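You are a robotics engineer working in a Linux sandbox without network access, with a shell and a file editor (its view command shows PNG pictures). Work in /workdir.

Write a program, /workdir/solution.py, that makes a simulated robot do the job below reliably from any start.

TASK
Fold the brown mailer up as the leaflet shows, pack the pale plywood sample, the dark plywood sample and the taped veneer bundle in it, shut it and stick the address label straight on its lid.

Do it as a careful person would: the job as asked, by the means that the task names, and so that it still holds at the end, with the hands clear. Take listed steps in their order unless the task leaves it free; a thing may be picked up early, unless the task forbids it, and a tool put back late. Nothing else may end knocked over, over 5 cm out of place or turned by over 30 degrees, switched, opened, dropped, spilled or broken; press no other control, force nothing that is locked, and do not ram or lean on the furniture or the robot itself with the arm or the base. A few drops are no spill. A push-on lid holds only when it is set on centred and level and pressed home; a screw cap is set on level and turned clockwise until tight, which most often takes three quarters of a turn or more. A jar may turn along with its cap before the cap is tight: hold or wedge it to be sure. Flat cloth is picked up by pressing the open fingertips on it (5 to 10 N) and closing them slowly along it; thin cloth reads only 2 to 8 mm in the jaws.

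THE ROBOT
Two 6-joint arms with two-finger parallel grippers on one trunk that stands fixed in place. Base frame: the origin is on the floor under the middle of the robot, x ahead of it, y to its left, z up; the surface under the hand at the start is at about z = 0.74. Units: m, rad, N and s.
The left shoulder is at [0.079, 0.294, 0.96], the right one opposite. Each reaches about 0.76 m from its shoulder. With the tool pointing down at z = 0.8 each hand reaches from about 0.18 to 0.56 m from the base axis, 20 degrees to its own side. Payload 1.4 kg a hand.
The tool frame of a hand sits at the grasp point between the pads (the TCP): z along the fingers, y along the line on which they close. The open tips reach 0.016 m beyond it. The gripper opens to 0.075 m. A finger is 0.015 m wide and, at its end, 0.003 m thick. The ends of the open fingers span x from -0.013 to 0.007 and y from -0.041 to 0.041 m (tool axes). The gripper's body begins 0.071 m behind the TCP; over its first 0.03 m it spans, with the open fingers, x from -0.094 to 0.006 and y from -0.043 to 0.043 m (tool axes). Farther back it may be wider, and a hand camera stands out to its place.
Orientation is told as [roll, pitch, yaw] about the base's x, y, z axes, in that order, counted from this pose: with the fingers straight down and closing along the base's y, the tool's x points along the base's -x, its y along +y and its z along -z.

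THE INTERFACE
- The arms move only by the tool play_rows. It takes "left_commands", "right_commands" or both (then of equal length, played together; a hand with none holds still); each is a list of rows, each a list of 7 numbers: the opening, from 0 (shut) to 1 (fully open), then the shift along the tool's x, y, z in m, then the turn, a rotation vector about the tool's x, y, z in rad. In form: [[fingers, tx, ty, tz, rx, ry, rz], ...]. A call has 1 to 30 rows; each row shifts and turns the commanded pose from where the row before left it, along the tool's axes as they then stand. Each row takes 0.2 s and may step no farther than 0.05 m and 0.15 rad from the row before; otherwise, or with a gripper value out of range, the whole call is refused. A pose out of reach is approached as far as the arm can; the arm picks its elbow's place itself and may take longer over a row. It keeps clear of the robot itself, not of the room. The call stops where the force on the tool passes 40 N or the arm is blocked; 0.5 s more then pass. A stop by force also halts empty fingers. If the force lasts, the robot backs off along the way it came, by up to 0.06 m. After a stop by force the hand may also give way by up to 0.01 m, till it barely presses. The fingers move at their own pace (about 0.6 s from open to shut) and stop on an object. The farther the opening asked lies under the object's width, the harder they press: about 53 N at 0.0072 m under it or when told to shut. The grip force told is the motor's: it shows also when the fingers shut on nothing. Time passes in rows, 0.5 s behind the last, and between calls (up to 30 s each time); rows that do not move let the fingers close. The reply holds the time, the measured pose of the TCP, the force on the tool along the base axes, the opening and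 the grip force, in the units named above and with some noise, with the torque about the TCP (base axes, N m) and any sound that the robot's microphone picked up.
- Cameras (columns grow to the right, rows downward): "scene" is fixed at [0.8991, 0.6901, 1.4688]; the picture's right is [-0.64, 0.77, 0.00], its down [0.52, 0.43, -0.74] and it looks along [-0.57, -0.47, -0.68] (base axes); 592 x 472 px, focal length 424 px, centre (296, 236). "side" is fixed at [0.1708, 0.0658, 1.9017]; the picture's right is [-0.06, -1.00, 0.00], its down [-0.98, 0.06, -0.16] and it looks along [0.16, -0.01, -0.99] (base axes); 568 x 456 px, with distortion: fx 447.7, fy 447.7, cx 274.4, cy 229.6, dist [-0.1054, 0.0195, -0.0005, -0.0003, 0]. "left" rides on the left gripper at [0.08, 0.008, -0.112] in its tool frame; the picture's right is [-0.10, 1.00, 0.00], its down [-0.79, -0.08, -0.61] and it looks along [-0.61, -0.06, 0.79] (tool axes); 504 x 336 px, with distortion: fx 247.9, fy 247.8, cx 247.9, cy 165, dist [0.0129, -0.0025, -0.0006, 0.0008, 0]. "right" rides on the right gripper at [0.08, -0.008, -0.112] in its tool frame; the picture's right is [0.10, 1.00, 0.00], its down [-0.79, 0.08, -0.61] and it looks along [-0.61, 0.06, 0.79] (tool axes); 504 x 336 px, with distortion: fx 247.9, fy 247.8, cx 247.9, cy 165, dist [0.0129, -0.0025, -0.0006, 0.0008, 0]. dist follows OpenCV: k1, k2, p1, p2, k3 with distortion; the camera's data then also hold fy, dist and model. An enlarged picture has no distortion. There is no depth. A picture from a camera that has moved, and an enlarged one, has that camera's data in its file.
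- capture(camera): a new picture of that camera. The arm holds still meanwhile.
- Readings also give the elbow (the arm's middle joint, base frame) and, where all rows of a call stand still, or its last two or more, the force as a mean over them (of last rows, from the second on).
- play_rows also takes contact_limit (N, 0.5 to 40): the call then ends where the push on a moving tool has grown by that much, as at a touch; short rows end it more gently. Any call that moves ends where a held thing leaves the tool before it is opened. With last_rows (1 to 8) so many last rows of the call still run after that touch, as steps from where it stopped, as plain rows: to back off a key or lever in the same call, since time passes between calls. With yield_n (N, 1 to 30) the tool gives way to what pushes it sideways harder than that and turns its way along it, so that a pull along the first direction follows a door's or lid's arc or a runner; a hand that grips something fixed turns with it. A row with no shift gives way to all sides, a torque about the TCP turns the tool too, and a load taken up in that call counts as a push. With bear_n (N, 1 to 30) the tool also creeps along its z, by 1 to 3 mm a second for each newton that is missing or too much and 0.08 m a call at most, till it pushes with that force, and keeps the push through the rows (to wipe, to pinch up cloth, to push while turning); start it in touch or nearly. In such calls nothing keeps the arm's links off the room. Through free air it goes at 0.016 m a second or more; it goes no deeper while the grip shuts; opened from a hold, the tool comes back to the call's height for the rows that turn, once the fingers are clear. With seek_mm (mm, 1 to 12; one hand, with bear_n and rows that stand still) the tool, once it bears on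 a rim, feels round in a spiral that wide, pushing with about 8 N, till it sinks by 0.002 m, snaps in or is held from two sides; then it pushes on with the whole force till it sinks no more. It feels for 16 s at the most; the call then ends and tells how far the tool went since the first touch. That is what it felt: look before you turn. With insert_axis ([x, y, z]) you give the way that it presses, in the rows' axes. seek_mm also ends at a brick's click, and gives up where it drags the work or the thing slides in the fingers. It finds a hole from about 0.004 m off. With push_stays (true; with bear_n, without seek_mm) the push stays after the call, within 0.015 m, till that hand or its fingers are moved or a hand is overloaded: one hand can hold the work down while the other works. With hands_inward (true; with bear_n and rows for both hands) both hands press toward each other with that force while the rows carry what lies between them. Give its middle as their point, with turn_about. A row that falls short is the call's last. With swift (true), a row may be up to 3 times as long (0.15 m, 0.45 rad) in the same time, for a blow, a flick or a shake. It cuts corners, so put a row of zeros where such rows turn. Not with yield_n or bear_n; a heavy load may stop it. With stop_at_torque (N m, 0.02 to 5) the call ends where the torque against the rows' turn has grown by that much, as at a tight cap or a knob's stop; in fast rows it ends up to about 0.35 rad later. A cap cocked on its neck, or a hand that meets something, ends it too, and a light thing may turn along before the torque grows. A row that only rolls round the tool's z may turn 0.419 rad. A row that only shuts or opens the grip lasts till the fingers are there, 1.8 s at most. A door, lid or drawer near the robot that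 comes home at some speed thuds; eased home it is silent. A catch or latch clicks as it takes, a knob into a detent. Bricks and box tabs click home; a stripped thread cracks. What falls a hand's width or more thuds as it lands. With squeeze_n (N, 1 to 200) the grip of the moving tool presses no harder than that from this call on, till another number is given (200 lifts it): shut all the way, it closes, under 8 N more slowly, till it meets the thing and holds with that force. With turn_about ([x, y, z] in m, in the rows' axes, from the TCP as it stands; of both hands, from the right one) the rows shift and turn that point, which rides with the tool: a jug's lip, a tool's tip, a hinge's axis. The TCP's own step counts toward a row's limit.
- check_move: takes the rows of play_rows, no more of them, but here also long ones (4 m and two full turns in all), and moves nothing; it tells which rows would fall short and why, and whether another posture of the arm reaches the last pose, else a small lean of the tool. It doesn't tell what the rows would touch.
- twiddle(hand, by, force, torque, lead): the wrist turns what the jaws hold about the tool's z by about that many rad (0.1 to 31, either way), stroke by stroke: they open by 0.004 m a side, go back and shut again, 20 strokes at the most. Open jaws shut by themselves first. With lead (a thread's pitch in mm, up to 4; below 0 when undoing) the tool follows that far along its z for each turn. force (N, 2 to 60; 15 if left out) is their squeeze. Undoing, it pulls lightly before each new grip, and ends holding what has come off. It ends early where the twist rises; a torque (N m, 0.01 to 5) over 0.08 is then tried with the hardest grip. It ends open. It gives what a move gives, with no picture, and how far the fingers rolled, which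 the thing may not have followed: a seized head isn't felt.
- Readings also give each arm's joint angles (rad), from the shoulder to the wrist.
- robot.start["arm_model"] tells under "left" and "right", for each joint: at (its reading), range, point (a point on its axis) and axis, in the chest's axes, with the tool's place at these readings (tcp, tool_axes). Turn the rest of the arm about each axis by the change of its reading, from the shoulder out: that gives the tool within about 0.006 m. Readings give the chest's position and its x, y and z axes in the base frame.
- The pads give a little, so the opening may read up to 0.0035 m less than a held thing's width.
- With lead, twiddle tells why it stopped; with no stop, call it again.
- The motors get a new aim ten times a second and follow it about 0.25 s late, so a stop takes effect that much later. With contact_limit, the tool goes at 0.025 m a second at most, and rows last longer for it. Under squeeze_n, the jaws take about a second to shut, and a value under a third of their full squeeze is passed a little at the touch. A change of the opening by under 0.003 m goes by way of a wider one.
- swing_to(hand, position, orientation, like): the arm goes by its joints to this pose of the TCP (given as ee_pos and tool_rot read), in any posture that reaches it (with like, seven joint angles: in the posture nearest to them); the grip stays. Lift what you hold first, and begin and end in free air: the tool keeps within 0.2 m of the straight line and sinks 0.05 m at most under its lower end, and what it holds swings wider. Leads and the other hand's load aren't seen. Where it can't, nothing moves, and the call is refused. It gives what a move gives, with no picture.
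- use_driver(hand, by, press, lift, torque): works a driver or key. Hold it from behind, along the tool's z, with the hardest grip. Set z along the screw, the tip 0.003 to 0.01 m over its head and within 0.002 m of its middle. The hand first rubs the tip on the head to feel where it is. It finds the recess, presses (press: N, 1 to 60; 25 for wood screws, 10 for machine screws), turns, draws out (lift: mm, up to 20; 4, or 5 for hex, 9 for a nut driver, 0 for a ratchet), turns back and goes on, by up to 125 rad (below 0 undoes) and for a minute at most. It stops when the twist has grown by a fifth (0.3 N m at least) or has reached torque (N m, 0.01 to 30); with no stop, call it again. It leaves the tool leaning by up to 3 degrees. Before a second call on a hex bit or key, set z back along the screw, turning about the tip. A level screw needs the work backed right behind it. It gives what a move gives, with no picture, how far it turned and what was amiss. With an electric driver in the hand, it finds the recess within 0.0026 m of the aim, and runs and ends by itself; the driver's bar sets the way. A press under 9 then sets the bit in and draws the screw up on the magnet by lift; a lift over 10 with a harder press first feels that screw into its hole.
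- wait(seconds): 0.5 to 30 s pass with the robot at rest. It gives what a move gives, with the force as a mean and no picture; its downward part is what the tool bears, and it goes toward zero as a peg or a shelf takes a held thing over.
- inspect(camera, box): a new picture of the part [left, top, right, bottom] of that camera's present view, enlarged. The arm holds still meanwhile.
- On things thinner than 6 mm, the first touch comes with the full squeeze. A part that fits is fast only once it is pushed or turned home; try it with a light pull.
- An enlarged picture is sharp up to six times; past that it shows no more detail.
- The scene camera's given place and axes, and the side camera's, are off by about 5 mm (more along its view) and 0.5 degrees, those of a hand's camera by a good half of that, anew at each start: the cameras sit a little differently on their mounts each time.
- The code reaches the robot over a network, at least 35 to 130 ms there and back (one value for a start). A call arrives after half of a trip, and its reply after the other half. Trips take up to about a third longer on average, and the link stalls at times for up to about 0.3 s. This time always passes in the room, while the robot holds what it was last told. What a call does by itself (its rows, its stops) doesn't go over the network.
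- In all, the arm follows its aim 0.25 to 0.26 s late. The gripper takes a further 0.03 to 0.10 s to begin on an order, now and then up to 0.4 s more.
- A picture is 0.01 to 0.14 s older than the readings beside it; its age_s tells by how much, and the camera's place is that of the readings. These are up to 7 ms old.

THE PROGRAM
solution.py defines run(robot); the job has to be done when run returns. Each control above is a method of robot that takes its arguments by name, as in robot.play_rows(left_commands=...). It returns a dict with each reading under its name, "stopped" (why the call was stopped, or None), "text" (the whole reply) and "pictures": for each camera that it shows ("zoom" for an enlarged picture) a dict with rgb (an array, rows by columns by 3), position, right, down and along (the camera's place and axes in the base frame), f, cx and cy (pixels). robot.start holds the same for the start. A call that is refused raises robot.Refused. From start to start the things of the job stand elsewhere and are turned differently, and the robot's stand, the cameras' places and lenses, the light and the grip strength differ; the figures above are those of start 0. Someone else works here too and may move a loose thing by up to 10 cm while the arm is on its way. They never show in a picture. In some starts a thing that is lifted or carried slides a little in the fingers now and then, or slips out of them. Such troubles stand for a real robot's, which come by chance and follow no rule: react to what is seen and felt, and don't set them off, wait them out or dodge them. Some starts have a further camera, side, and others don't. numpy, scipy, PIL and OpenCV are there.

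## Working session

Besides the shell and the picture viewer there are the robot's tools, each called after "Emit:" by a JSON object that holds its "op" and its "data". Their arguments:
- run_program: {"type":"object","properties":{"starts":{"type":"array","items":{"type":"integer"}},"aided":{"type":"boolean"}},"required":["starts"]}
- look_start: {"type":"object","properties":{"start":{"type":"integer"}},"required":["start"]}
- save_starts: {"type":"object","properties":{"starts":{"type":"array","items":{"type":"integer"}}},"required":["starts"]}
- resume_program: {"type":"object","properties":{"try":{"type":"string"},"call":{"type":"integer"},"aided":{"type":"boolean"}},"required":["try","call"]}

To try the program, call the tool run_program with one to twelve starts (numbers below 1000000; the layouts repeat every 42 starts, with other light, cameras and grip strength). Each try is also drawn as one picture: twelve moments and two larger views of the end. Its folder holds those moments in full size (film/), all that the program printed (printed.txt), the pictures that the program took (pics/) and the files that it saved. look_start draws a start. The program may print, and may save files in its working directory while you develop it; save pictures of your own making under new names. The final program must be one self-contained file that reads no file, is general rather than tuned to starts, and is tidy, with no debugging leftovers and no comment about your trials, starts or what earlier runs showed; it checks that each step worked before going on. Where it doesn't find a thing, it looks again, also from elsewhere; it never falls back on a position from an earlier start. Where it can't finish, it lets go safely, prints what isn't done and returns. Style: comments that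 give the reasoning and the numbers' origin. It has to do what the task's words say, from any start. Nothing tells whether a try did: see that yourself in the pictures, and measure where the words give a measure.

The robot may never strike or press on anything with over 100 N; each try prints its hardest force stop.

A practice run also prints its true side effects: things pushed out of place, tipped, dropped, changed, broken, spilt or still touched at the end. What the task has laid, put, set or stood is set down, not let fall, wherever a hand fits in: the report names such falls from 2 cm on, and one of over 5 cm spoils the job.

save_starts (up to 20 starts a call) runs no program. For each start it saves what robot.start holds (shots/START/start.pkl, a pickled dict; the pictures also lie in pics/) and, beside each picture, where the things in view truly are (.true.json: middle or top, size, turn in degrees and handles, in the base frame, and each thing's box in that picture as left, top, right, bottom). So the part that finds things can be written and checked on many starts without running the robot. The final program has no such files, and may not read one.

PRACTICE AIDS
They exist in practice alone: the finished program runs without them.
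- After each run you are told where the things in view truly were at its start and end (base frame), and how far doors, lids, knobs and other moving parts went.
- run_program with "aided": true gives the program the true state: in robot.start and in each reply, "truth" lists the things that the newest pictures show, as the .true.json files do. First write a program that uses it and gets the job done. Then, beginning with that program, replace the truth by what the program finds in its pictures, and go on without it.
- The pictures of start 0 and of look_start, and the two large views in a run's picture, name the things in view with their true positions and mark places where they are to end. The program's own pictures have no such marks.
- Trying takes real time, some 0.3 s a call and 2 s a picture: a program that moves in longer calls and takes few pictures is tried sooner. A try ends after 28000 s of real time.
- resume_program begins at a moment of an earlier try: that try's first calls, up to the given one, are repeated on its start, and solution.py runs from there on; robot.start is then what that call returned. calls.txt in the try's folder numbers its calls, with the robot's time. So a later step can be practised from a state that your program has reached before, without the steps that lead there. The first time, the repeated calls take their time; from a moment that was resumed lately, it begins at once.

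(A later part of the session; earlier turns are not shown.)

Emit:
{"op": "run_program", "data": {"starts": [33,75,117,159], "aided": true}}

```text
start 33: the program ran to its end; ended at 153 s after 84 calls; force stops 1, the hardest at 40 N; side effects: none; picture: runs/042_start33/film.png
truly, at the start (base frame, m): brown mailer middle [0.448, -0.004, 0.741], turned -111.0 degrees; pale plywood sample middle [0.435, 0.232, 0.749], turned 64.0 degrees; brown mailer inside top [0.452, -0.005, 0.743], turned -111.0 degrees; dark plywood sample middle [0.637, 0.325, 0.749], turned -10.0 degrees; taped veneer bundle middle [0.499, -0.497, 0.749], turned 51.0 degrees; address label middle [0.698, -0.405, 0.815], turned -107.0 degrees; brown mailer front wall middle [0.361, 0.029, 0.741], turned to 0.0 degrees (shut 90.0, open 0.0); brown mailer left front ear middle [0.407, 0.148, 0.741], turned to -0.0 degrees (shut 90.0, open 0.0); brown mailer left outer wall middle [0.495, 0.123, 0.741], turned to 0.0 degrees (shut 90.0, open 0.0); brown mailer right front ear middle [0.317, -0.09, 0.741], turned to -0.0 degrees (shut 90.0, open 0.0); brown mailer left wall top middle [0.508, 0.155, 0.741], turned to 0.0 degrees (shut 90.0, open 0.0); brown mailer left inner wall middle [0.52, 0.188, 0.741], turned to 0.0 degrees (shut 90.0, open 0.0); brown mailer right outer wall middle [0.4, -0.13, 0.741], turned to 0.0 degrees (shut 90.0, open 0.0); brown mailer back wall middle [0.535, -0.036, 0.741], turned to -0.0 degrees (shut 90.0, open 0.0); brown mailer left back ear middle [0.578, 0.083, 0.741], turned to 0.0 degrees (shut 90.0, open 0.0); brown mailer right wall top middle [0.388, -0.163, 0.741], turned to 0.0 degrees (shut 90.0, open 0.0)
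truly, at the end (base frame, m): brown mailer middle [0.438, 0.015, 0.741], turned -108.0 degrees; pale plywood sample middle [0.408, 0.247, 0.749], turned 65.0 degrees; brown mailer inside top [0.442, 0.014, 0.743], turned -108.0 degrees; dark plywood sample middle [0.637, 0.325, 0.749], turned -10.0 degrees; taped veneer bundle middle [0.499, -0.497, 0.749], turned 51.0 degrees; address label middle [0.698, -0.405, 0.815], turned -107.0 degrees; brown mailer front wall middle [0.35, 0.043, 0.742], turned to 0.4 degrees (shut 90.0, open 0.0); brown mailer right front ear middle [0.312, -0.079, 0.742], turned to 0.9 degrees (shut 90.0, open 0.0); brown mailer right outer wall middle [0.397, -0.114, 0.742], turned to 0.2 degrees (shut 90.0, open 0.0); brown mailer right wall top middle [0.387, -0.147, 0.742], turned to 0.7 degrees (shut 90.0, open 0.0); brown mailer left front ear middle [0.389, 0.164, 0.742], turned to 0.3 degrees (shut 90.0, open 0.0); brown mailer right inner wall middle [0.377, -0.18, 0.742], turned to -0.0 degrees (shut 90.0, open 0.0); brown mailer back wall middle [0.523, -0.012, 0.757], turned to 28.4 degrees (shut 90.0, open 0.0); brown mailer right back ear middle [0.482, -0.132, 0.76], turned to 9.6 degrees (shut 90.0, open 0.0); brown mailer left outer wall middle [0.479, 0.144, 0.742], turned to 0.1 degrees (shut 90.0, open 0.0); brown mailer left wall top middle [0.489, 0.177, 0.742], turned to 0.2 degrees (shut 90.0, open 0.0)
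truly, parts that move: brown mailer front wall turns from 90 (shut) to 0 (open) degrees: 0 at the start, 0 to 0.4 on the way, 0.4 at the end; brown mailer left front ear turns from 90 (shut) to 0 (open) degrees: -0 at the start, -0 to 0.3 on the way, 0.3 at the end; brown mailer left outer wall turns from 90 (shut) to 0 (open) degrees: 0 at the start, 0 to 0.5 on the way, 0.1 at the end; brown mailer right front ear turns from 90 (shut) to 0 (open) degrees: -0 at the start, -0 to 1 on the way, 0.9 at the end; brown mailer left wall top turns from 90 (shut) to 0 (open) degrees: 0 at the start, 0 to 0.2 on the way, 0.2 at the end; brown mailer left inner wall turns from 90 (shut) to 0 (open) degrees: 0 at the start, 0 to 0.2 on the way, 0.2 at the end; brown mailer right outer wall turns from 90 (shut) to 0 (open) degrees: 0 at the start, -0.6 to 0.9 on the way, 0.2 at the end; brown mailer back wall turns from 90 (shut) to 0 (open) degrees: -0 at the start, -0 to 73.7 on the way, 28.4 at the end

start 75: the program ran to its end; ended at 210 s after 120 calls; force stops 0; side effects: none; picture: runs/042_start75/film.png
truly, at the start (base frame, m): brown mailer middle [0.448, -0.004, 0.741], turned -111.0 degrees; pale plywood sample middle [0.435, 0.232, 0.749], turned 64.0 degrees; brown mailer inside top [0.452, -0.005, 0.743], turned -111.0 degrees; dark plywood sample middle [0.637, 0.325, 0.749], turned -10.0 degrees; taped veneer bundle middle [0.499, -0.497, 0.749], turned 51.0 degrees; address label middle [0.698, -0.405, 0.815], turned -107.0 degrees; brown mailer left front ear middle [0.407, 0.148, 0.741], turned to -0.0 degrees (shut 90.0, open 0.0); brown mailer front wall middle [0.361, 0.029, 0.741], turned to 0.0 degrees (shut 90.0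, open 0.0); brown mailer left outer wall middle [0.495, 0.123, 0.741], turned to 0.0 degrees (shut 90.0, open 0.0); brown mailer left wall top middle [0.508, 0.155, 0.741], turned to 0.0 degrees (shut 90.0, open 0.0); brown mailer left inner wall middle [0.52, 0.188, 0.741], turned to 0.0 degrees (shut 90.0, open 0.0); brown mailer right front ear middle [0.317, -0.09, 0.741], turned to -0.0 degrees (shut 90.0, open 0.0); brown mailer left back ear middle [0.578, 0.083, 0.741], turned to 0.0 degrees (shut 90.0, open 0.0); brown mailer right outer wall middle [0.4, -0.13, 0.741], turned to 0.0 degrees (shut 90.0, open 0.0); brown mailer back wall middle [0.535, -0.036, 0.741], turned to -0.0 degrees (shut 90.0, open 0.0); brown mailer right wall top middle [0.388, -0.163, 0.741], turned to 0.0 degrees (shut 90.0, open 0.0)
truly, at the end (base frame, m): brown mailer middle [0.424, 0.018, 0.742], turned -108.0 degrees; pale plywood sample middle [0.392, 0.255, 0.749], turned 66.0 degrees; brown mailer inside top [0.428, 0.016, 0.743], turned -108.0 degrees; dark plywood sample middle [0.637, 0.325, 0.749], turned -10.0 degrees; taped veneer bundle middle [0.499, -0.497, 0.749], turned 51.0 degrees; address label middle [0.698, -0.405, 0.815], turned -107.0 degrees; brown mailer front wall middle [0.342, 0.045, 0.761], turned to 39.2 degrees (shut 90.0, open 0.0); brown mailer back wall middle [0.509, -0.011, 0.756], turned to 26.9 degrees (shut 90.0, open 0.0); brown mailer left front ear middle [0.383, 0.165, 0.76], turned to -0.7 degrees (shut 90.0, open 0.0); brown mailer lid middle [0.587, -0.037, 0.796], turned to -0.9 degrees (shut 90.0, open 0.0); brown mailer left back ear middle [0.548, 0.11, 0.755], turned to -1.2 degrees (shut 90.0, open 0.0); brown mailer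 left outer wall middle [0.467, 0.146, 0.743], turned to 2.0 degrees (shut 90.0, open 0.0); brown mailer left lid wing middle [0.624, 0.073, 0.797], turned to 0.9 degrees (shut 90.0, open 0.0); brown mailer right back ear middle [0.468, -0.131, 0.755], turned to -0.5 degrees (shut 90.0, open 0.0); brown mailer right outer wall middle [0.381, -0.11, 0.742], turned to 0.5 degrees (shut 90.0, open 0.0); brown mailer left wall top middle [0.478, 0.179, 0.744], turned to 0.5 degrees (shut 90.0, open 0.0)
truly, parts that move: brown mailer left front ear turns from 90 (shut) to 0 (open) degrees: -0 at the start, -0.8 to 0.3 on the way, -0.7 at the end; brown mailer front wall turns from 90 (shut) to 0 (open) degrees: 0 at the start, 0 to 76 on the way, 39.2 at the end; brown mailer left outer wall turns from 90 (shut) to 0 (open) degrees: 0 at the start, 0 to 3.1 on the way, 2 at the end; brown mailer left wall top turns from 90 (shut) to 0 (open) degrees: 0 at the start, 0 to 0.7 on the way, 0.5 at the end; brown mailer left inner wall turns from 90 (shut) to 0 (open) degrees: 0 at the start, 0 to 0.6 on the way, 0.6 at the end; brown mailer right front ear turns from 90 (shut) to 0 (open) degrees: -0 at the start, -0 to 1.8 on the way, 1 at the end; brown mailer left back ear turns from 90 (shut) to 0 (open) degrees: 0 at the start, -1.5 to 0 on the way, -1.2 at the end; brown mailer right outer wall turns from 90 (shut) to 0 (open) degrees: 0 at the start, -6.5 to 2.7 on the way, 0.5 at the end

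start 117: the program ran to its end; ended at 72 s after 40 calls; force stops 0; side effects: none; picture: runs/042_start117/film.png
truly, at the start (base frame, m): brown mailer middle [0.448, -0.004, 0.741], turned -111.0 degrees; pale plywood sample middle [0.435, 0.232, 0.749], turned 64.0 degrees; brown mailer inside top [0.452, -0.005, 0.743], turned -111.0 degrees; dark plywood sample middle [0.637, 0.325, 0.749], turned -10.0 degrees; taped veneer bundle middle [0.499, -0.497, 0.749], turned 51.0 degrees; address label middle [0.698, -0.405, 0.815], turned -107.0 degrees; brown mailer right inner wall middle [0.376, -0.195, 0.741], turned to 0.0 degrees (shut 90.0, open 0.0); brown mailer front wall middle [0.361, 0.029, 0.741], turned to 0.0 degrees (shut 90.0, open 0.0); brown mailer right wall top middle [0.388, -0.163, 0.741], turned to 0.0 degrees (shut 90.0, open 0.0); brown mailer left front ear middle [0.407, 0.148, 0.741], turned to -0.0 degrees (shut 90.0, open 0.0); brown mailer right outer wall middle [0.4, -0.13, 0.741], turned to 0.0 degrees (shut 90.0, open 0.0); brown mailer right front ear middle [0.317, -0.09, 0.741], turned to -0.0 degrees (shut 90.0, open 0.0); brown mailer left outer wall middle [0.495, 0.123, 0.741], turned to 0.0 degrees (shut 90.0, open 0.0); brown mailer right back ear middle [0.489, -0.155, 0.741], turned to 0.0 degrees (shut 90.0, open 0.0); brown mailer left wall top middle [0.508, 0.155, 0.741], turned to 0.0 degrees (shut 90.0, open 0.0); brown mailer left inner wall middle [0.52, 0.188, 0.741], turned to 0.0 degrees (shut 90.0, open 0.0)
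truly, at the end (base frame, m): brown mailer middle [0.426, 0.006, 0.742], turned -111.0 degrees; pale plywood sample middle [0.427, 0.239, 0.749], turned 60.0 degrees; brown mailer inside top [0.43, 0.005, 0.743], turned -111.0 degrees; dark plywood sample middle [0.637, 0.325, 0.749], turned -10.0 degrees; taped veneer bundle middle [0.499, -0.497, 0.749], turned 51.0 degrees; address label middle [0.698, -0.405, 0.815], turned -107.0 degrees; brown mailer right back ear middle [0.466, -0.146, 0.743], turned to 2.1 degrees (shut 90.0, open 0.0); brown mailer right outer wall middle [0.378, -0.12, 0.742], turned to 0.0 degrees (shut 90.0, open 0.0); brown mailer right lid wing middle [0.558, -0.168, 0.742], turned to 1.3 degrees (shut 90.0, open 0.0); brown mailer right wall top middle [0.365, -0.152, 0.742], turned to 0.3 degrees (shut 90.0, open 0.0); brown mailer right inner wall middle [0.353, -0.184, 0.742], turned to -0.0 degrees (shut 90.0, open 0.0); brown mailer back wall middle [0.513, -0.027, 0.742], turned to -0.0 degrees (shut 90.0, open 0.0); brown mailer lid middle [0.598, -0.06, 0.742], turned to 0.1 degrees (shut 90.0, open 0.0); brown mailer right front ear middle [0.295, -0.08, 0.742], turned to 0.6 degrees (shut 90.0, open 0.0); brown mailer front wall middle [0.339, 0.039, 0.742], turned to 0.2 degrees (shut 90.0, open 0.0); brown mailer tuck flap middle [0.68, -0.091, 0.742], turned to -0.1 degrees (shut 90.0, open 0.0)
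truly, parts that move: brown mailer right inner wall turns from 90 (shut) to 0 (open) degrees: 0 at the start, 0 to 0 on the way, -0 at the end; brown mailer front wall turns from 90 (shut) to 0 (open) degrees: 0 at the start, 0 to 0.2 on the way, 0.2 at the end; brown mailer right wall top turns from 90 (shut) to 0 (open) degrees: 0 at the start, 0 to 0.3 on the way, 0.3 at the end; brown mailer left front ear turns from 90 (shut) to 0 (open) degrees: -0 at the start, -0 to 0.2 on the way, 0.2 at the end; brown mailer right outer wall turns from 90 (shut) to 0 (open) degrees: 0 at the start, 0 to 0.1 on the way, 0 at the end; brown mailer right front ear turns from 90 (shut) to 0 (open) degrees: -0 at the start, -0 to 0.6 on the way, 0.6 at the end; brown mailer left outer wall turns from 90 (shut) to 0 (open) degrees: 0 at the start, 0 to 0.1 on the way, 0.1 at the end; brown mailer right back ear turns from 90 (shut) to 0 (open) degrees: 0 at the start, -0.1 to 15.4 on the way, 2.1 at the end

start 159: the program ran to its end; ended at 211 s after 118 calls; force stops 0; side effects: none; picture: runs/042_start159/film.png
truly, at the start (base frame, m): brown mailer middle [0.448, -0.004, 0.741], turned -111.0 degrees; pale plywood sample middle [0.435, 0.232, 0.749], turned 64.0 degrees; brown mailer inside top [0.452, -0.005, 0.743], turned -111.0 degrees; dark plywood sample middle [0.637, 0.325, 0.749], turned -10.0 degrees; taped veneer bundle middle [0.499, -0.497, 0.749], turned 51.0 degrees; address label middle [0.698, -0.405, 0.815], turned -107.0 degrees; brown mailer left front ear middle [0.407, 0.148, 0.741], turned to -0.0 degrees (shut 90.0, open 0.0); brown mailer left inner wall middle [0.52, 0.188, 0.741], turned to 0.0 degrees (shut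 90.0, open 0.0); brown mailer left wall top middle [0.508, 0.155, 0.741], turned to 0.0 degrees (shut 90.0, open 0.0); brown mailer right inner wall middle [0.376, -0.195, 0.741], turned to 0.0 degrees (shut 90.0, open 0.0); brown mailer left outer wall middle [0.495, 0.123, 0.741], turned to 0.0 degrees (shut 90.0, open 0.0)
truly, at the end (base frame, m): brown mailer middle [0.436, 0.019, 0.742], turned -107.0 degrees; pale plywood sample middle [0.4, 0.252, 0.749], turned 67.0 degrees; brown mailer inside top [0.439, 0.018, 0.743], turned -107.0 degrees; dark plywood sample middle [0.637, 0.325, 0.749], turned -10.0 degrees; taped veneer bundle middle [0.499, -0.497, 0.749], turned 51.0 degrees; address label middle [0.698, -0.405, 0.815], turned -107.0 degrees; brown mailer front wall middle [0.354, 0.044, 0.761], turned to 39.0 degrees (shut 90.0, open 0.0); brown mailer back wall middle [0.522, -0.008, 0.755], turned to 25.5 degrees (shut 90.0, open 0.0); brown mailer left front ear middle [0.392, 0.166, 0.761], turned to 0.3 degrees (shut 90.0, open 0.0); brown mailer lid middle [0.601, -0.032, 0.793], turned to -1.1 degrees (shut 90.0, open 0.0); brown mailer left back ear middle [0.558, 0.114, 0.755], turned to -0.0 degrees (shut 90.0, open 0.0); brown mailer left outer wall middle [0.475, 0.148, 0.742], turned to 0.6 degrees (shut 90.0, open 0.0); brown mailer right back ear middle [0.482, -0.129, 0.757], turned to 6.0 degrees (shut 90.0, open 0.0); brown mailer left lid wing middle [0.636, 0.078, 0.794], turned to 0.0 degrees (shut 90.0, open 0.0); brown mailer right lid wing middle [0.564, -0.139, 0.803], turned to 26.7 degrees (shut 90.0, open 0.0); brown mailer right outer wall middle [0.396, -0.11, 0.742], turned to 0.5 degrees (shut 90.0, open 0.0)
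truly, parts that move: brown mailer left front ear turns from 90 (shut) to 0 (open) degrees: -0 at the start, -0 to 0.3 on the way, 0.3 at the end; brown mailer left inner wall turns from 90 (shut) to 0 (open) degrees: 0 at the start, 0 to 0.2 on the way, 0.1 at the end; brown mailer left wall top turns from 90 (shut) to 0 (open) degrees: 0 at the start, 0 to 0.2 on the way, 0.1 at the end; brown mailer right inner wall turns from 90 (shut) to 0 (open) degrees: 0 at the start, -0.1 to 0 on the way, -0.1 at the end; brown mailer left outer wall turns from 90 (shut) to 0 (open) degrees: 0 at the start, 0 to 0.8 on the way, 0.6 at the end; brown mailer right wall top turns from 90 (shut) to 0 (open) degrees: 0 at the start, 0 to 0.8 on the way, 0.5 at the end; brown mailer right outer wall turns from 90 (shut) to 0 (open) degrees: 0 at the start, -0.1 to 1 on the way, 0.5 at the end; brown mailer right back ear turns from 90 (shut) to 0 (open) degrees: 0 at the start, 0 to 17.9 on the way, 6 at the end
```

```bash
cd /workdir; cut -c1-150 runs/042_start33/log.txt; echo; cut -c1-150 runs/042_start75/log.txt; for s in 117 159; do echo == $s; grep -E "^(tilt|off|bw|bW|fw)" runs/042_start$s/log.txt | sed -E 's/ [RL]\[[^]]*\] / /; s/F\[[^]]*\]//; s/box[^ ]* [^ ]* [^ ]*//' | tr '\n' ';'; done
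```

```text
drag 25.0 -1 [0. 0. 4.] [ 0.  0. -1.]
press 8.4 L[2 0 5] d[2 0 1] F[-2 -1 13] o75 box[0 0 1]0/0 
drag 10.4 L[-8 -50 6] d[-2 4 3] F[0 7 12] o74 box[-5 -35 1]-3/0 
up 12.6 L[-6 -54 111] d[-1 0 -3] F[-1 0 -1] o75 box[-5 -35 2]-3/0 
touch 21.1 R[116 52 6] d[0 -3 -1] F[1 -2 0] o75 box[0 0 2]0/0 
light 22.1 R[117 53 6] d[1 -2 1] F[2 -2 10] o75 box[0 0 1]0/0 
shut 23.2 R[116 58 7] d[0 2 2] F[-1 -1 5] o65 box[1 1 2]0/0 
grip 30.5 R[116 59 7] d[0 2 2] F[2 -1 17] o64 box[0 2 2]0/0 
tilt 32.1 R[115 58 8] d[-1 2 3] F[0 2 17] o64 bw=7 rbe=6
tilt 33.8 R[115 58 8] d[-1 1 3] F[0 1 17] o64 bw=14 rbe=14
tilt 36.0 R[116 54 5] d[0 -3 0] F[0 0 15] o52 box[1 1 2]0/0 bw=2 rbe=4
off 39.6 R[116 61 55] d[0 2 1] F[-1 1 -1] o69 box[1 5 2]1/0 
touch 42.1 R[119 54 6] d[1 -1 0] F[1 -1 2] o73 box[0 0 2]0/0 
light 43.3 R[119 55 6] d[1 0 2] F[1 -4 9] o73 
shut 44.2 R[118 60 6] d[-1 2 2] F[-1 4 8] o63 box[1 1 2]0/0 
grip 50.8 R[118 61 7] d[0 4 2] F[1 0 18] o61 
tilt 52.4 R[117 62 8] d[-1 5 3] F[0 1 16] o61 bw=9 rbe=8
tilt 54.0 R[118 61 8] d[0 4 3] F[-1 2 15] o60 bw=16 rbe=16
tilt 55.7 R[117 60 8] d[-1 3 3] F[0 2 16] o60 box[1 1 2]0/1 bw=23 rbe=23
tilt 57.3 R[118 60 6] d[0 3 1] F[0 3 12] o57 box[1 1 3]0/1 bw=31
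tilt 58.9 R[119 61 4] d[1 4 -1] F[0 4 16] o55 box[1 1 2]0/0 bw=39
tilt 60.5 R[119 61 4] d[1 4 -1] F[1 2 17] o55 bw=48
off 64.5 R[121 44 50] d[2 1 -2] F[-1 1 -1] o66 box[2 3 19]-2/16 bw=16 rbe=9
touch 68.0 R[120 55 8] d[0 0 1] F[2 -2 0] o71 box[0 -2 11]0/8 
light 69.0 R[120 56 7] d[0 0 2] F[0 -1 10] o71 box[0 -2 7]0/5 bw=12
shut 70.0 R[120 58 6] d[-1 0 1] F[-1 2 7] o61 box[0 -1 2]0/0 
grip 76.5 R[120 58 7] d[0 1 2] F[0 -1 16] o59 
tilt 78.3 R[119 59 7] d[-1 2 2] F[1 0 17] o58 box[0 -1 3]0/1 bw=23
tilt 80.2 R[119 58 6] d[-1 1 2] F[0 0 17] o56 bw=33 rbe=11
tilt 82.0 R[119 58 6] d[-1 1 1] F[0 1 15] o56 box[0 -2 3]0/1 bw=43
tilt 83.8 R[119 58 6] d[-1 1 0] F[2 -1 20] o55 box[0 -2 2]0/0 bw=53
tilt 85.7 R[121 57 4] d[1 0 0] F[1 -1 19] o55 bw=63
tilt 87.5 R[120 57 5] d[0 0 0] F[0 0 18] o55 bw=74
off 91.5 R[123 39 49] d[2 -2 -2] F[1 1 -1] o64 box[0 -1 2]0/0 bw=29
touch 100.2 L[23 -45 6] d[-2 -3 0] F[-1 -1 2] box[0 0 1]0/0 
hold 101.6 L[26 -44 5] d[1 -2 0] F[-1 -1 19] 
under 105.8 R[100 177 19] d[0 0 0] F[0 2 -1] 
bw0 108.2 R[99 139 55] d[7 -3 -7] F[3 4 -3] box[-1 0 1]0/0 bw=47 rlw=14
bw1 109.5 R[92 119 71] d[6 1 -2] F[5 3 -1] box[-2 -1 1]1/0 bw=54 rlw=32
bw2 110.8 R[89 106 77] d[5 11 7] F[7 5 2] box[-5 -2 1]3/0 bw=63 l=-2
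bw3 112.1 R[85 93 81] d[5 23 20] F[10 10 11] box[-9 -6 1]5/0 bw=70
bW0 113.2 R[87 88 81] d[9 33 23] F[11 11 14] bw=72 rlw=34
bW1 114.2 R[85 81 78] d[7 40 24] F[13 11 19] box[-12 -10 1]6/0 bw=70 l=4 rlw=40
bW2 115.2 R[109 -18 8] d[31 -45 -39] F[1 -1 1] bw=28 rlw=28
bW3 116.2 R[95 8 14] d[17 -15 -29] F[0 1 -1] 
bW4 117.0 R[85 21 21] d[6 3 -17] F[0 0 0] 
bW5 117.9 R[98 14 12] d[20 -4 -26] F[1 0 0] 
back 121.2 R[189 107 49] d[0 -2 -1] F[-1 -2 -1] 
drag 25.0 -1 [0. 0. 4.] [ 0.  0. -1.]
press 134.5 L[1 -2 5] d[1 -2 1] F[-2 -2 14] o75 box[-12 -9 1]6/0 l=-0
drag 136.2 L[-3 27 4] d[0 -1 0] F[1 -7 11] o74 box[-13 12 1]8/0 
up 138.4 L[-5 30 112] d[1 1 -1] F[0 -3 -2] o75 box[-13 12 2]8/0 
touch 147.2 R[43 -58 6] d[3 -3 -1] F[2 -1 3] o75 box[0 0 1]0/0 
light 148.2 R[42 -57 7] d[2 -2 2] F[3 0 12] o75 
shut 149.3 R[42 -61 7] d[3 -2 2] F[1 -1 12] o70 
   !! stopped in row 1 (right hand): the force on the tool passed its limit at 40 N (the readings are from after the stop); the commanded pose is now 
grip 152.8 R[43 -93 5] d[0 0 0] F[-1 1 1] o67 box[-1 0 1]-1/0 
FAIL stopped

drag 25.0 -1 [0. 0. 4.] [ 0.  0. -1.]
press 8.1 L[0 0 5] d[0 0 1] F[0 -2 13] o75 box[0 0 1]0/0 
drag 10.1 L[-8 -51 5] d[-3 3 2] F[0 6 10] o75 box[-4 -35 1]-3/0 
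up 12.2 L[-4 -55 113] d[1 -1 -1] F[0 0 -2] o75 box[-4 -35 2]-3/0 
touch 20.6 R[116 53 7] d[0 -2 0] F[-1 -1 1] o75 box[0 0 2]0/0 
light 21.5 R[117 55 6] d[1 0 1] F[1 -1 13] o75 box[0 0 1]0/0 
shut 22.5 R[116 59 6] d[0 2 1] F[-1 2 7] o65 box[-1 2 2]0/0 
grip 29.5 R[116 59 7] d[0 2 2] F[1 0 18] o64 
tilt 31.3 R[115 59 7] d[-1 3 3] F[-1 1 15] o62 bw=7 rbe=8
tilt 33.4 R[115 62 6] d[-1 5 1] F[-1 2 12] o55 bw=13 rbe=14
tilt 35.0 R[115 61 6] d[-1 4 1] F[-1 2 15] o55 bw=21
off 38.5 R[119 61 53] d[2 2 -2] F[-1 0 -1] o68 box[3 -3 43]0/12 bw=3 rbe=7 row=-6
touch 41.1 R[119 55 9] d[1 0 2] F[-1 0 2] o73 box[2 -7 12]-1/6 l=3 rbe=11 row=-0
light 42.0 R[119 56 9] d[1 1 4] F[1 -3 10] o73 box[2 -7 12]-1/7 
shut 43.0 R[120 58 6] d[1 0 1] F[1 -1 5] o64 box[2 -5 10]-1/6 l=1
grip 45.2 R[120 58 6] d[2 1 1] F[1 1 15] o57 box[3 -3 9]-1/6 bw=6
tilt 46.8 R[119 59 6] d[1 2 2] F[1 1 16] o55 box[3 -3 7]-1/3 row=3
tilt 48.4 R[119 58 6] d[1 1 1] F[-1 2 15] o55 box[3 -3 5]-1/2 bw=15
tilt 50.0 R[118 57 7] d[0 0 2] F[0 3 13] o55 box[3 -3 4]-1/1 bw=25
tilt 51.5 R[118 57 6] d[0 0 1] F[2 1 17] o55 box[3 -3 3]-1/1 bw=34 rbe=9 row=1
tilt 53.1 R[119 56 6] d[1 -1 1] F[2 0 20] o55 box[3 -3 2]-1/0 bw=44
tilt 54.7 R[120 56 5] d[2 -1 0] F[1 -1 19] o55 bw=54
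off 58.7 R[119 44 52] d[0 0 0] F[-1 0 -1] o62 box[4 -2 22]-2/19 bw=19 rbe=-0
touch 62.6 R[119 58 10] d[-1 3 3] F[1 -1 1] o70 box[0 0 22]0/19 
light 63.6 R[119 58 7] d[-1 3 2] F[-1 0 7] o70 box[0 -1 13]0/11 bw=14
shut 64.5 R[119 58 6] d[-2 0 1] F[1 1 9] o61 box[-1 -2 2]-1/0 
grip 71.1 R[119 58 7] d[-1 1 2] F[1 0 17] o57 box[-1 -2 2]-1/1 
tilt 72.8 R[118 60 7] d[-2 3 3] F[-1 2 15] o54 box[-1 -2 2]-1/0 bw=24
tilt 74.6 R[117 58 7] d[-3 1 2] F[0 1 14] o54 bw=34 rbe=-3
tilt 76.4 R[117 58 7] d[-3 1 2] F[-2 2 13] o54 bw=44
tilt 78.2 R[117 58 6] d[-3 1 1] F[0 1 16] o54 bw=54 rbe=-6
tilt 79.9 R[118 57 5] d[-2 0 0] F[1 0 17] o54 box[-1 -2 3]-1/1 bw=64 rbe=-8
tilt 81.7 R[118 58 4] d[-2 1 -1] F[-1 3 16] o53 box[-1 -3 4]-1/2 bw=74 rbe=-11
off 85.7 R[125 39 50] d[4 -2 -2] F[0 1 0] o62 box[1 -4 1]1/0 bw=29 rbe=-1
touch 94.1 L[24 -43 6] d[-1 -1 0] F[0 0 2] box[0 0 1]0/0 low=2
hold 95.5 L[26 -43 6] d[1 -1 1] F[-1 -1 20] 
under 99.6 R[101 177 19] d[2 0 0] F[0 -3 0] 
bw0 101.9 R[99 140 55] d[7 -2 -7] F[3 3 -3] box[-1 0 1]0/0 bw=47 rlw=15
bw1 103.2 R[93 119 71] d[7 1 -1] F[4 1 -1] box[-2 0 1]1/0 bw=54 rlw=31
bw2 104.4 R[91 104 78] d[7 10 7] F[8 4 2] box[-5 -1 1]2/0 bw=64 l=-3
bw3 105.8 R[85 93 81] d[5 22 20] F[11 10 11] box[-10 -6 1]4/0 bw=70
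bW0 106.8 R[87 87 81] d[9 32 23] F[13 10 15] bw=72
bW1 107.8 R[92 15 33] d[14 -25 -21] F[3 0 0] box[-14 -11 1]7/0 bw=58 rlw=52
bW2 108.7 R[101 1 15] d[23 -26 -33] F[0 0 -1] box[-14 -10 1]7/0 bw=28 rlw=24
bW3 109.5 R[88 15 23] d[10 -7 -20] F[1 -1 0] 
bW4 110.2 R[87 21 21] d[9 3 -17] F[-2 2 0] 
bW5 111.0 R[100 15 14] d[22 -3 -25] F[-1 1 0] 
back 114.3 R[190 108 50] d[1 -1 0] F[0 0 -1] 
drag 25.0 -1 [0. 0. 4.] [ 0.  0. -1.]
press 127.5 L[1 0 5] d[1 0 1] F[-1 2 15] o75 box[-13 -9 1]7/0 l=-0
drag 129.0 L[-7 41 5] d[1 -2 1] F[-1 -8 14] o75 box[-16 18 1]8/0 
up 131.2 L[-9 43 113] d[1 -1 -1] F[0 -4 -1] o75 box[-16 19 2]8/0 
touch 140.1 R[41 -58 6] d[1 -3 -1] F[0 1 1] o75 box[0 0 2]0/0 
light 141.1 R[41 -57 7] d[1 -2 2] F[1 -1 9] o75 box[0 0 1]0/0 
shut 142.4 R[41 -59 7] d[1 -1 2] F[1 -1 9] o68 box[0 -1 1]0/0 
grip 149.7 R[41 -58 8] d[1 -1 3] F[2 -3 20] o64 box[0 -1 2]0/0 
tilt 151.2 R[41 -59 8] d[1 -2 3] F[2 -2 19] o64 box[0 -1 1]0/0 fw=9
tilt 152.8 R[41 -57 8] d[1 0 3] F[2 -2 18] o64 fw=19
tilt 154.9 R[41 -55 6] d[1 2 1] F[1 0 16] o55 fw=4
off 158.5 R[40 -59 56] d[0 0 1] F[0 1 -2] o69 box[1 -8 2]-1/0 
touch 161.1 R[42 -56 7] d[2 -1 0] F[0 0 1] o75 box[0 0 2]0/0 
light 162.0 R[41 -56 7] d[1 -1 2] F[2 0 9] o75 box[0 0 1]0/0 
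shut 163.0 R[42 -58 6] d[3 1 1] F[3 -1 10] o66 
grip 169.7 R[42 -57 7] d[2 0 2] F[3 -3 21] o65 
tilt 171.3 R[42 -56 7] d[2 1 2] F[3 -2 20] o65 fw=14
tilt 173.4 R[42 -58 7] d[2 -1 2] F[3 -1 17] o60 fw=23
tilt 175.1 R[41 -58 7] d[1 -1 2] F[0 0 18] o59 fw=32
tilt 176.6 R[42 -57 6] d[2 0 1] F[3 -2 17] o59 fw=42
off 180.4 R[38 -53 57] d[-1 2 2] F[-2 1 -2] o71 fw=12
touch 191.2 R[-24 37 7] d[1 -3 0] F[0 -1 1] 
hold 192.6 R[-24 39 7] d[1 -1 1] F[3 -1 19] 
under 195.3 L[-38 -116 7] d[1 3 1] F[0 -3 1] o30 fw=15
fw0 196.1 L[-38 -110 14] d[2 7 4] F[0 -4 -3] o30 fw=26
fw1 197.1 L[-38 -106 25] d[2 6 2] F[1 -2 -5] o30 box[0 0 3]0/1 fw=34
fw2 198.2 L[-39 -100 36] d[1 1 -1] F[2 -4 -5] o30 box[0 0 5]0/3 fw=40
fw3 199.2 L[-39 -91 44] d[1 -1 -2] F[0 -5 -3] o30 box[0 0 4]0/3 fw=52
fw4 200.4 L[-40 -83 43] d[0 -11 -11] F[2 -6 -1] o30 box[0 1 2]0/0 fw=63
fw5 201.5 L[-44 -76 36] d[-4 -22 -18] F[0 -7 1] o30 fw=66
fw6 202.7 L[-47 -68 27] d[-7 -31 -22] F[1 -8 1] o30 box[-1 1 1]0/0 fw=72
fw7 203.7 L[-49 -63 15] d[-9 -38 -25] F[1 -8 2] o30 box[-2 2 1]0/0 fw=74
fw8 204.4 L[-49 -61 9] d[-9 -41 -26] F[0 -5 2] o30 
fw9 205.4 L[-49 -62 5] d[-9 -41 -30] F[1 -4 5] o30 box[-2 2 2]0/0 
back 208.4 L[-40 -110 99] d[0 0 -1] F[-1 -4 0] o30 box[-1 2 1]0/0 fw=39
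== 117
tilt 31.7 d[-1 -3 2]  o53  ;off 35.0 d[-3 0 0]  o68  ;tilt 49.0 d[-1 2 3]  o62 bw=7 rbe=7;tilt 50.6 d[-1 2 3]  o62 bw=14 rbe=15;tilt 52.1 d[0 -3 0]  o50  bw=0 rbe=2;off 55.7 d[-2 0 0]  o68  ;tilt 69.0 d[-1 -2 2]  o50  rbe=4;off 72.0 d[-3 0 2]  o69  rbe=2;== 159
tilt 30.8 d[0 -4 1]  o52  ;off 33.5 d[-2 0 1]  o73  ;tilt 45.9 d[0 3 3]  o62 bw=8 rbe=6;tilt 47.6 d[0 3 3]  o62 bw=16 rbe=14;tilt 49.7 d[0 1 2]  o61 bw=25 rbe=17;tilt 51.8 d[0 2 1]  o58  bw=34;tilt 53.4 d[1 2 -1]  o55 bw=42;tilt 54.9 d[1 3 -1]  o55 bw=51;off 58.9 d[1 -1 -3]  o67  bw=17 rbe=5;tilt 72.4 d[0 6 3]  o58 bw=26;tilt 74.6 d[-1 4 2]  o57  bw=36 rbe=8;tilt 76.4 d[-1 4 2]  o55 bw=46 rbe=10;tilt 78.2 d[1 2 0]  o55 bw=57;tilt 80.0 d[0 3 0]  o54  bw=67;tilt 81.7 d[0 2 -1]  o54 bw=77;off 85.7 d[3 -2 -3]  o64  bw=30 rbe=6;bw0 101.7 d[8 -2 -8]  bw=47 rlw=15;bw1 103.2 d[7 2 -1]   bw=54 rlw=30;bw2 104.3 d[6 11 7]   bw=64 l=-3;bw3 105.7 d[5 23 20]   bw=71;bW0 106.7 d[9 33 23]   ;bW1 107.7 d[7 40 24]   l=4 rlw=38;bW2 108.6 d[29 -39 -40]  bw=28 rlw=27;bW3 109.6 d[19 -18 -33]  ;bW4 110.3 d[11 2 -21]  ;bW5 111.1 d[21 -2 -28]  ;tilt 151.1 d[0 -2 2]  o65 fw=9;tilt 153.2 d[0 -1 2]  o64 fw=19;tilt 154.8 d[-1 0 3]  o64 fw=28;off 158.3 d[0 -1 -2]  o70  fw=6;tilt 171.1 d[2 -1 3]  o65  fw=17;tilt 172.7 d[3 0 2]  o64 fw=27;tilt 174.8 d[2 0 2]  o64 fw=37;tilt 176.9 d[3 0 2]  o62 fw=47;off 180.6 d[1 2 -1]  o70  fw=15;fw0 196.8 d[3 8 4]  o30 fw=27;fw1 197.8 d[2 9 5]  o30  fw=38;fw2 198.9 d[2 2 0]  o30  fw=43;fw3 199.9 d[1 -2 -3]  o30  fw=51;fw4 201.1 d[1 -11 -10]  o31  fw=62;fw5 202.2 d[-2 -23 -16]  o31  fw=65;fw6 203.4 d[-7 -32 -23]  o31 fw=71;fw7 204.4 d[-9 -37 -25]  o31  fw=74;fw8 205.2 d[-9 -40 -28]  o30 ;fw9 206.1 d[-10 -41 -30]  o31 ;
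```

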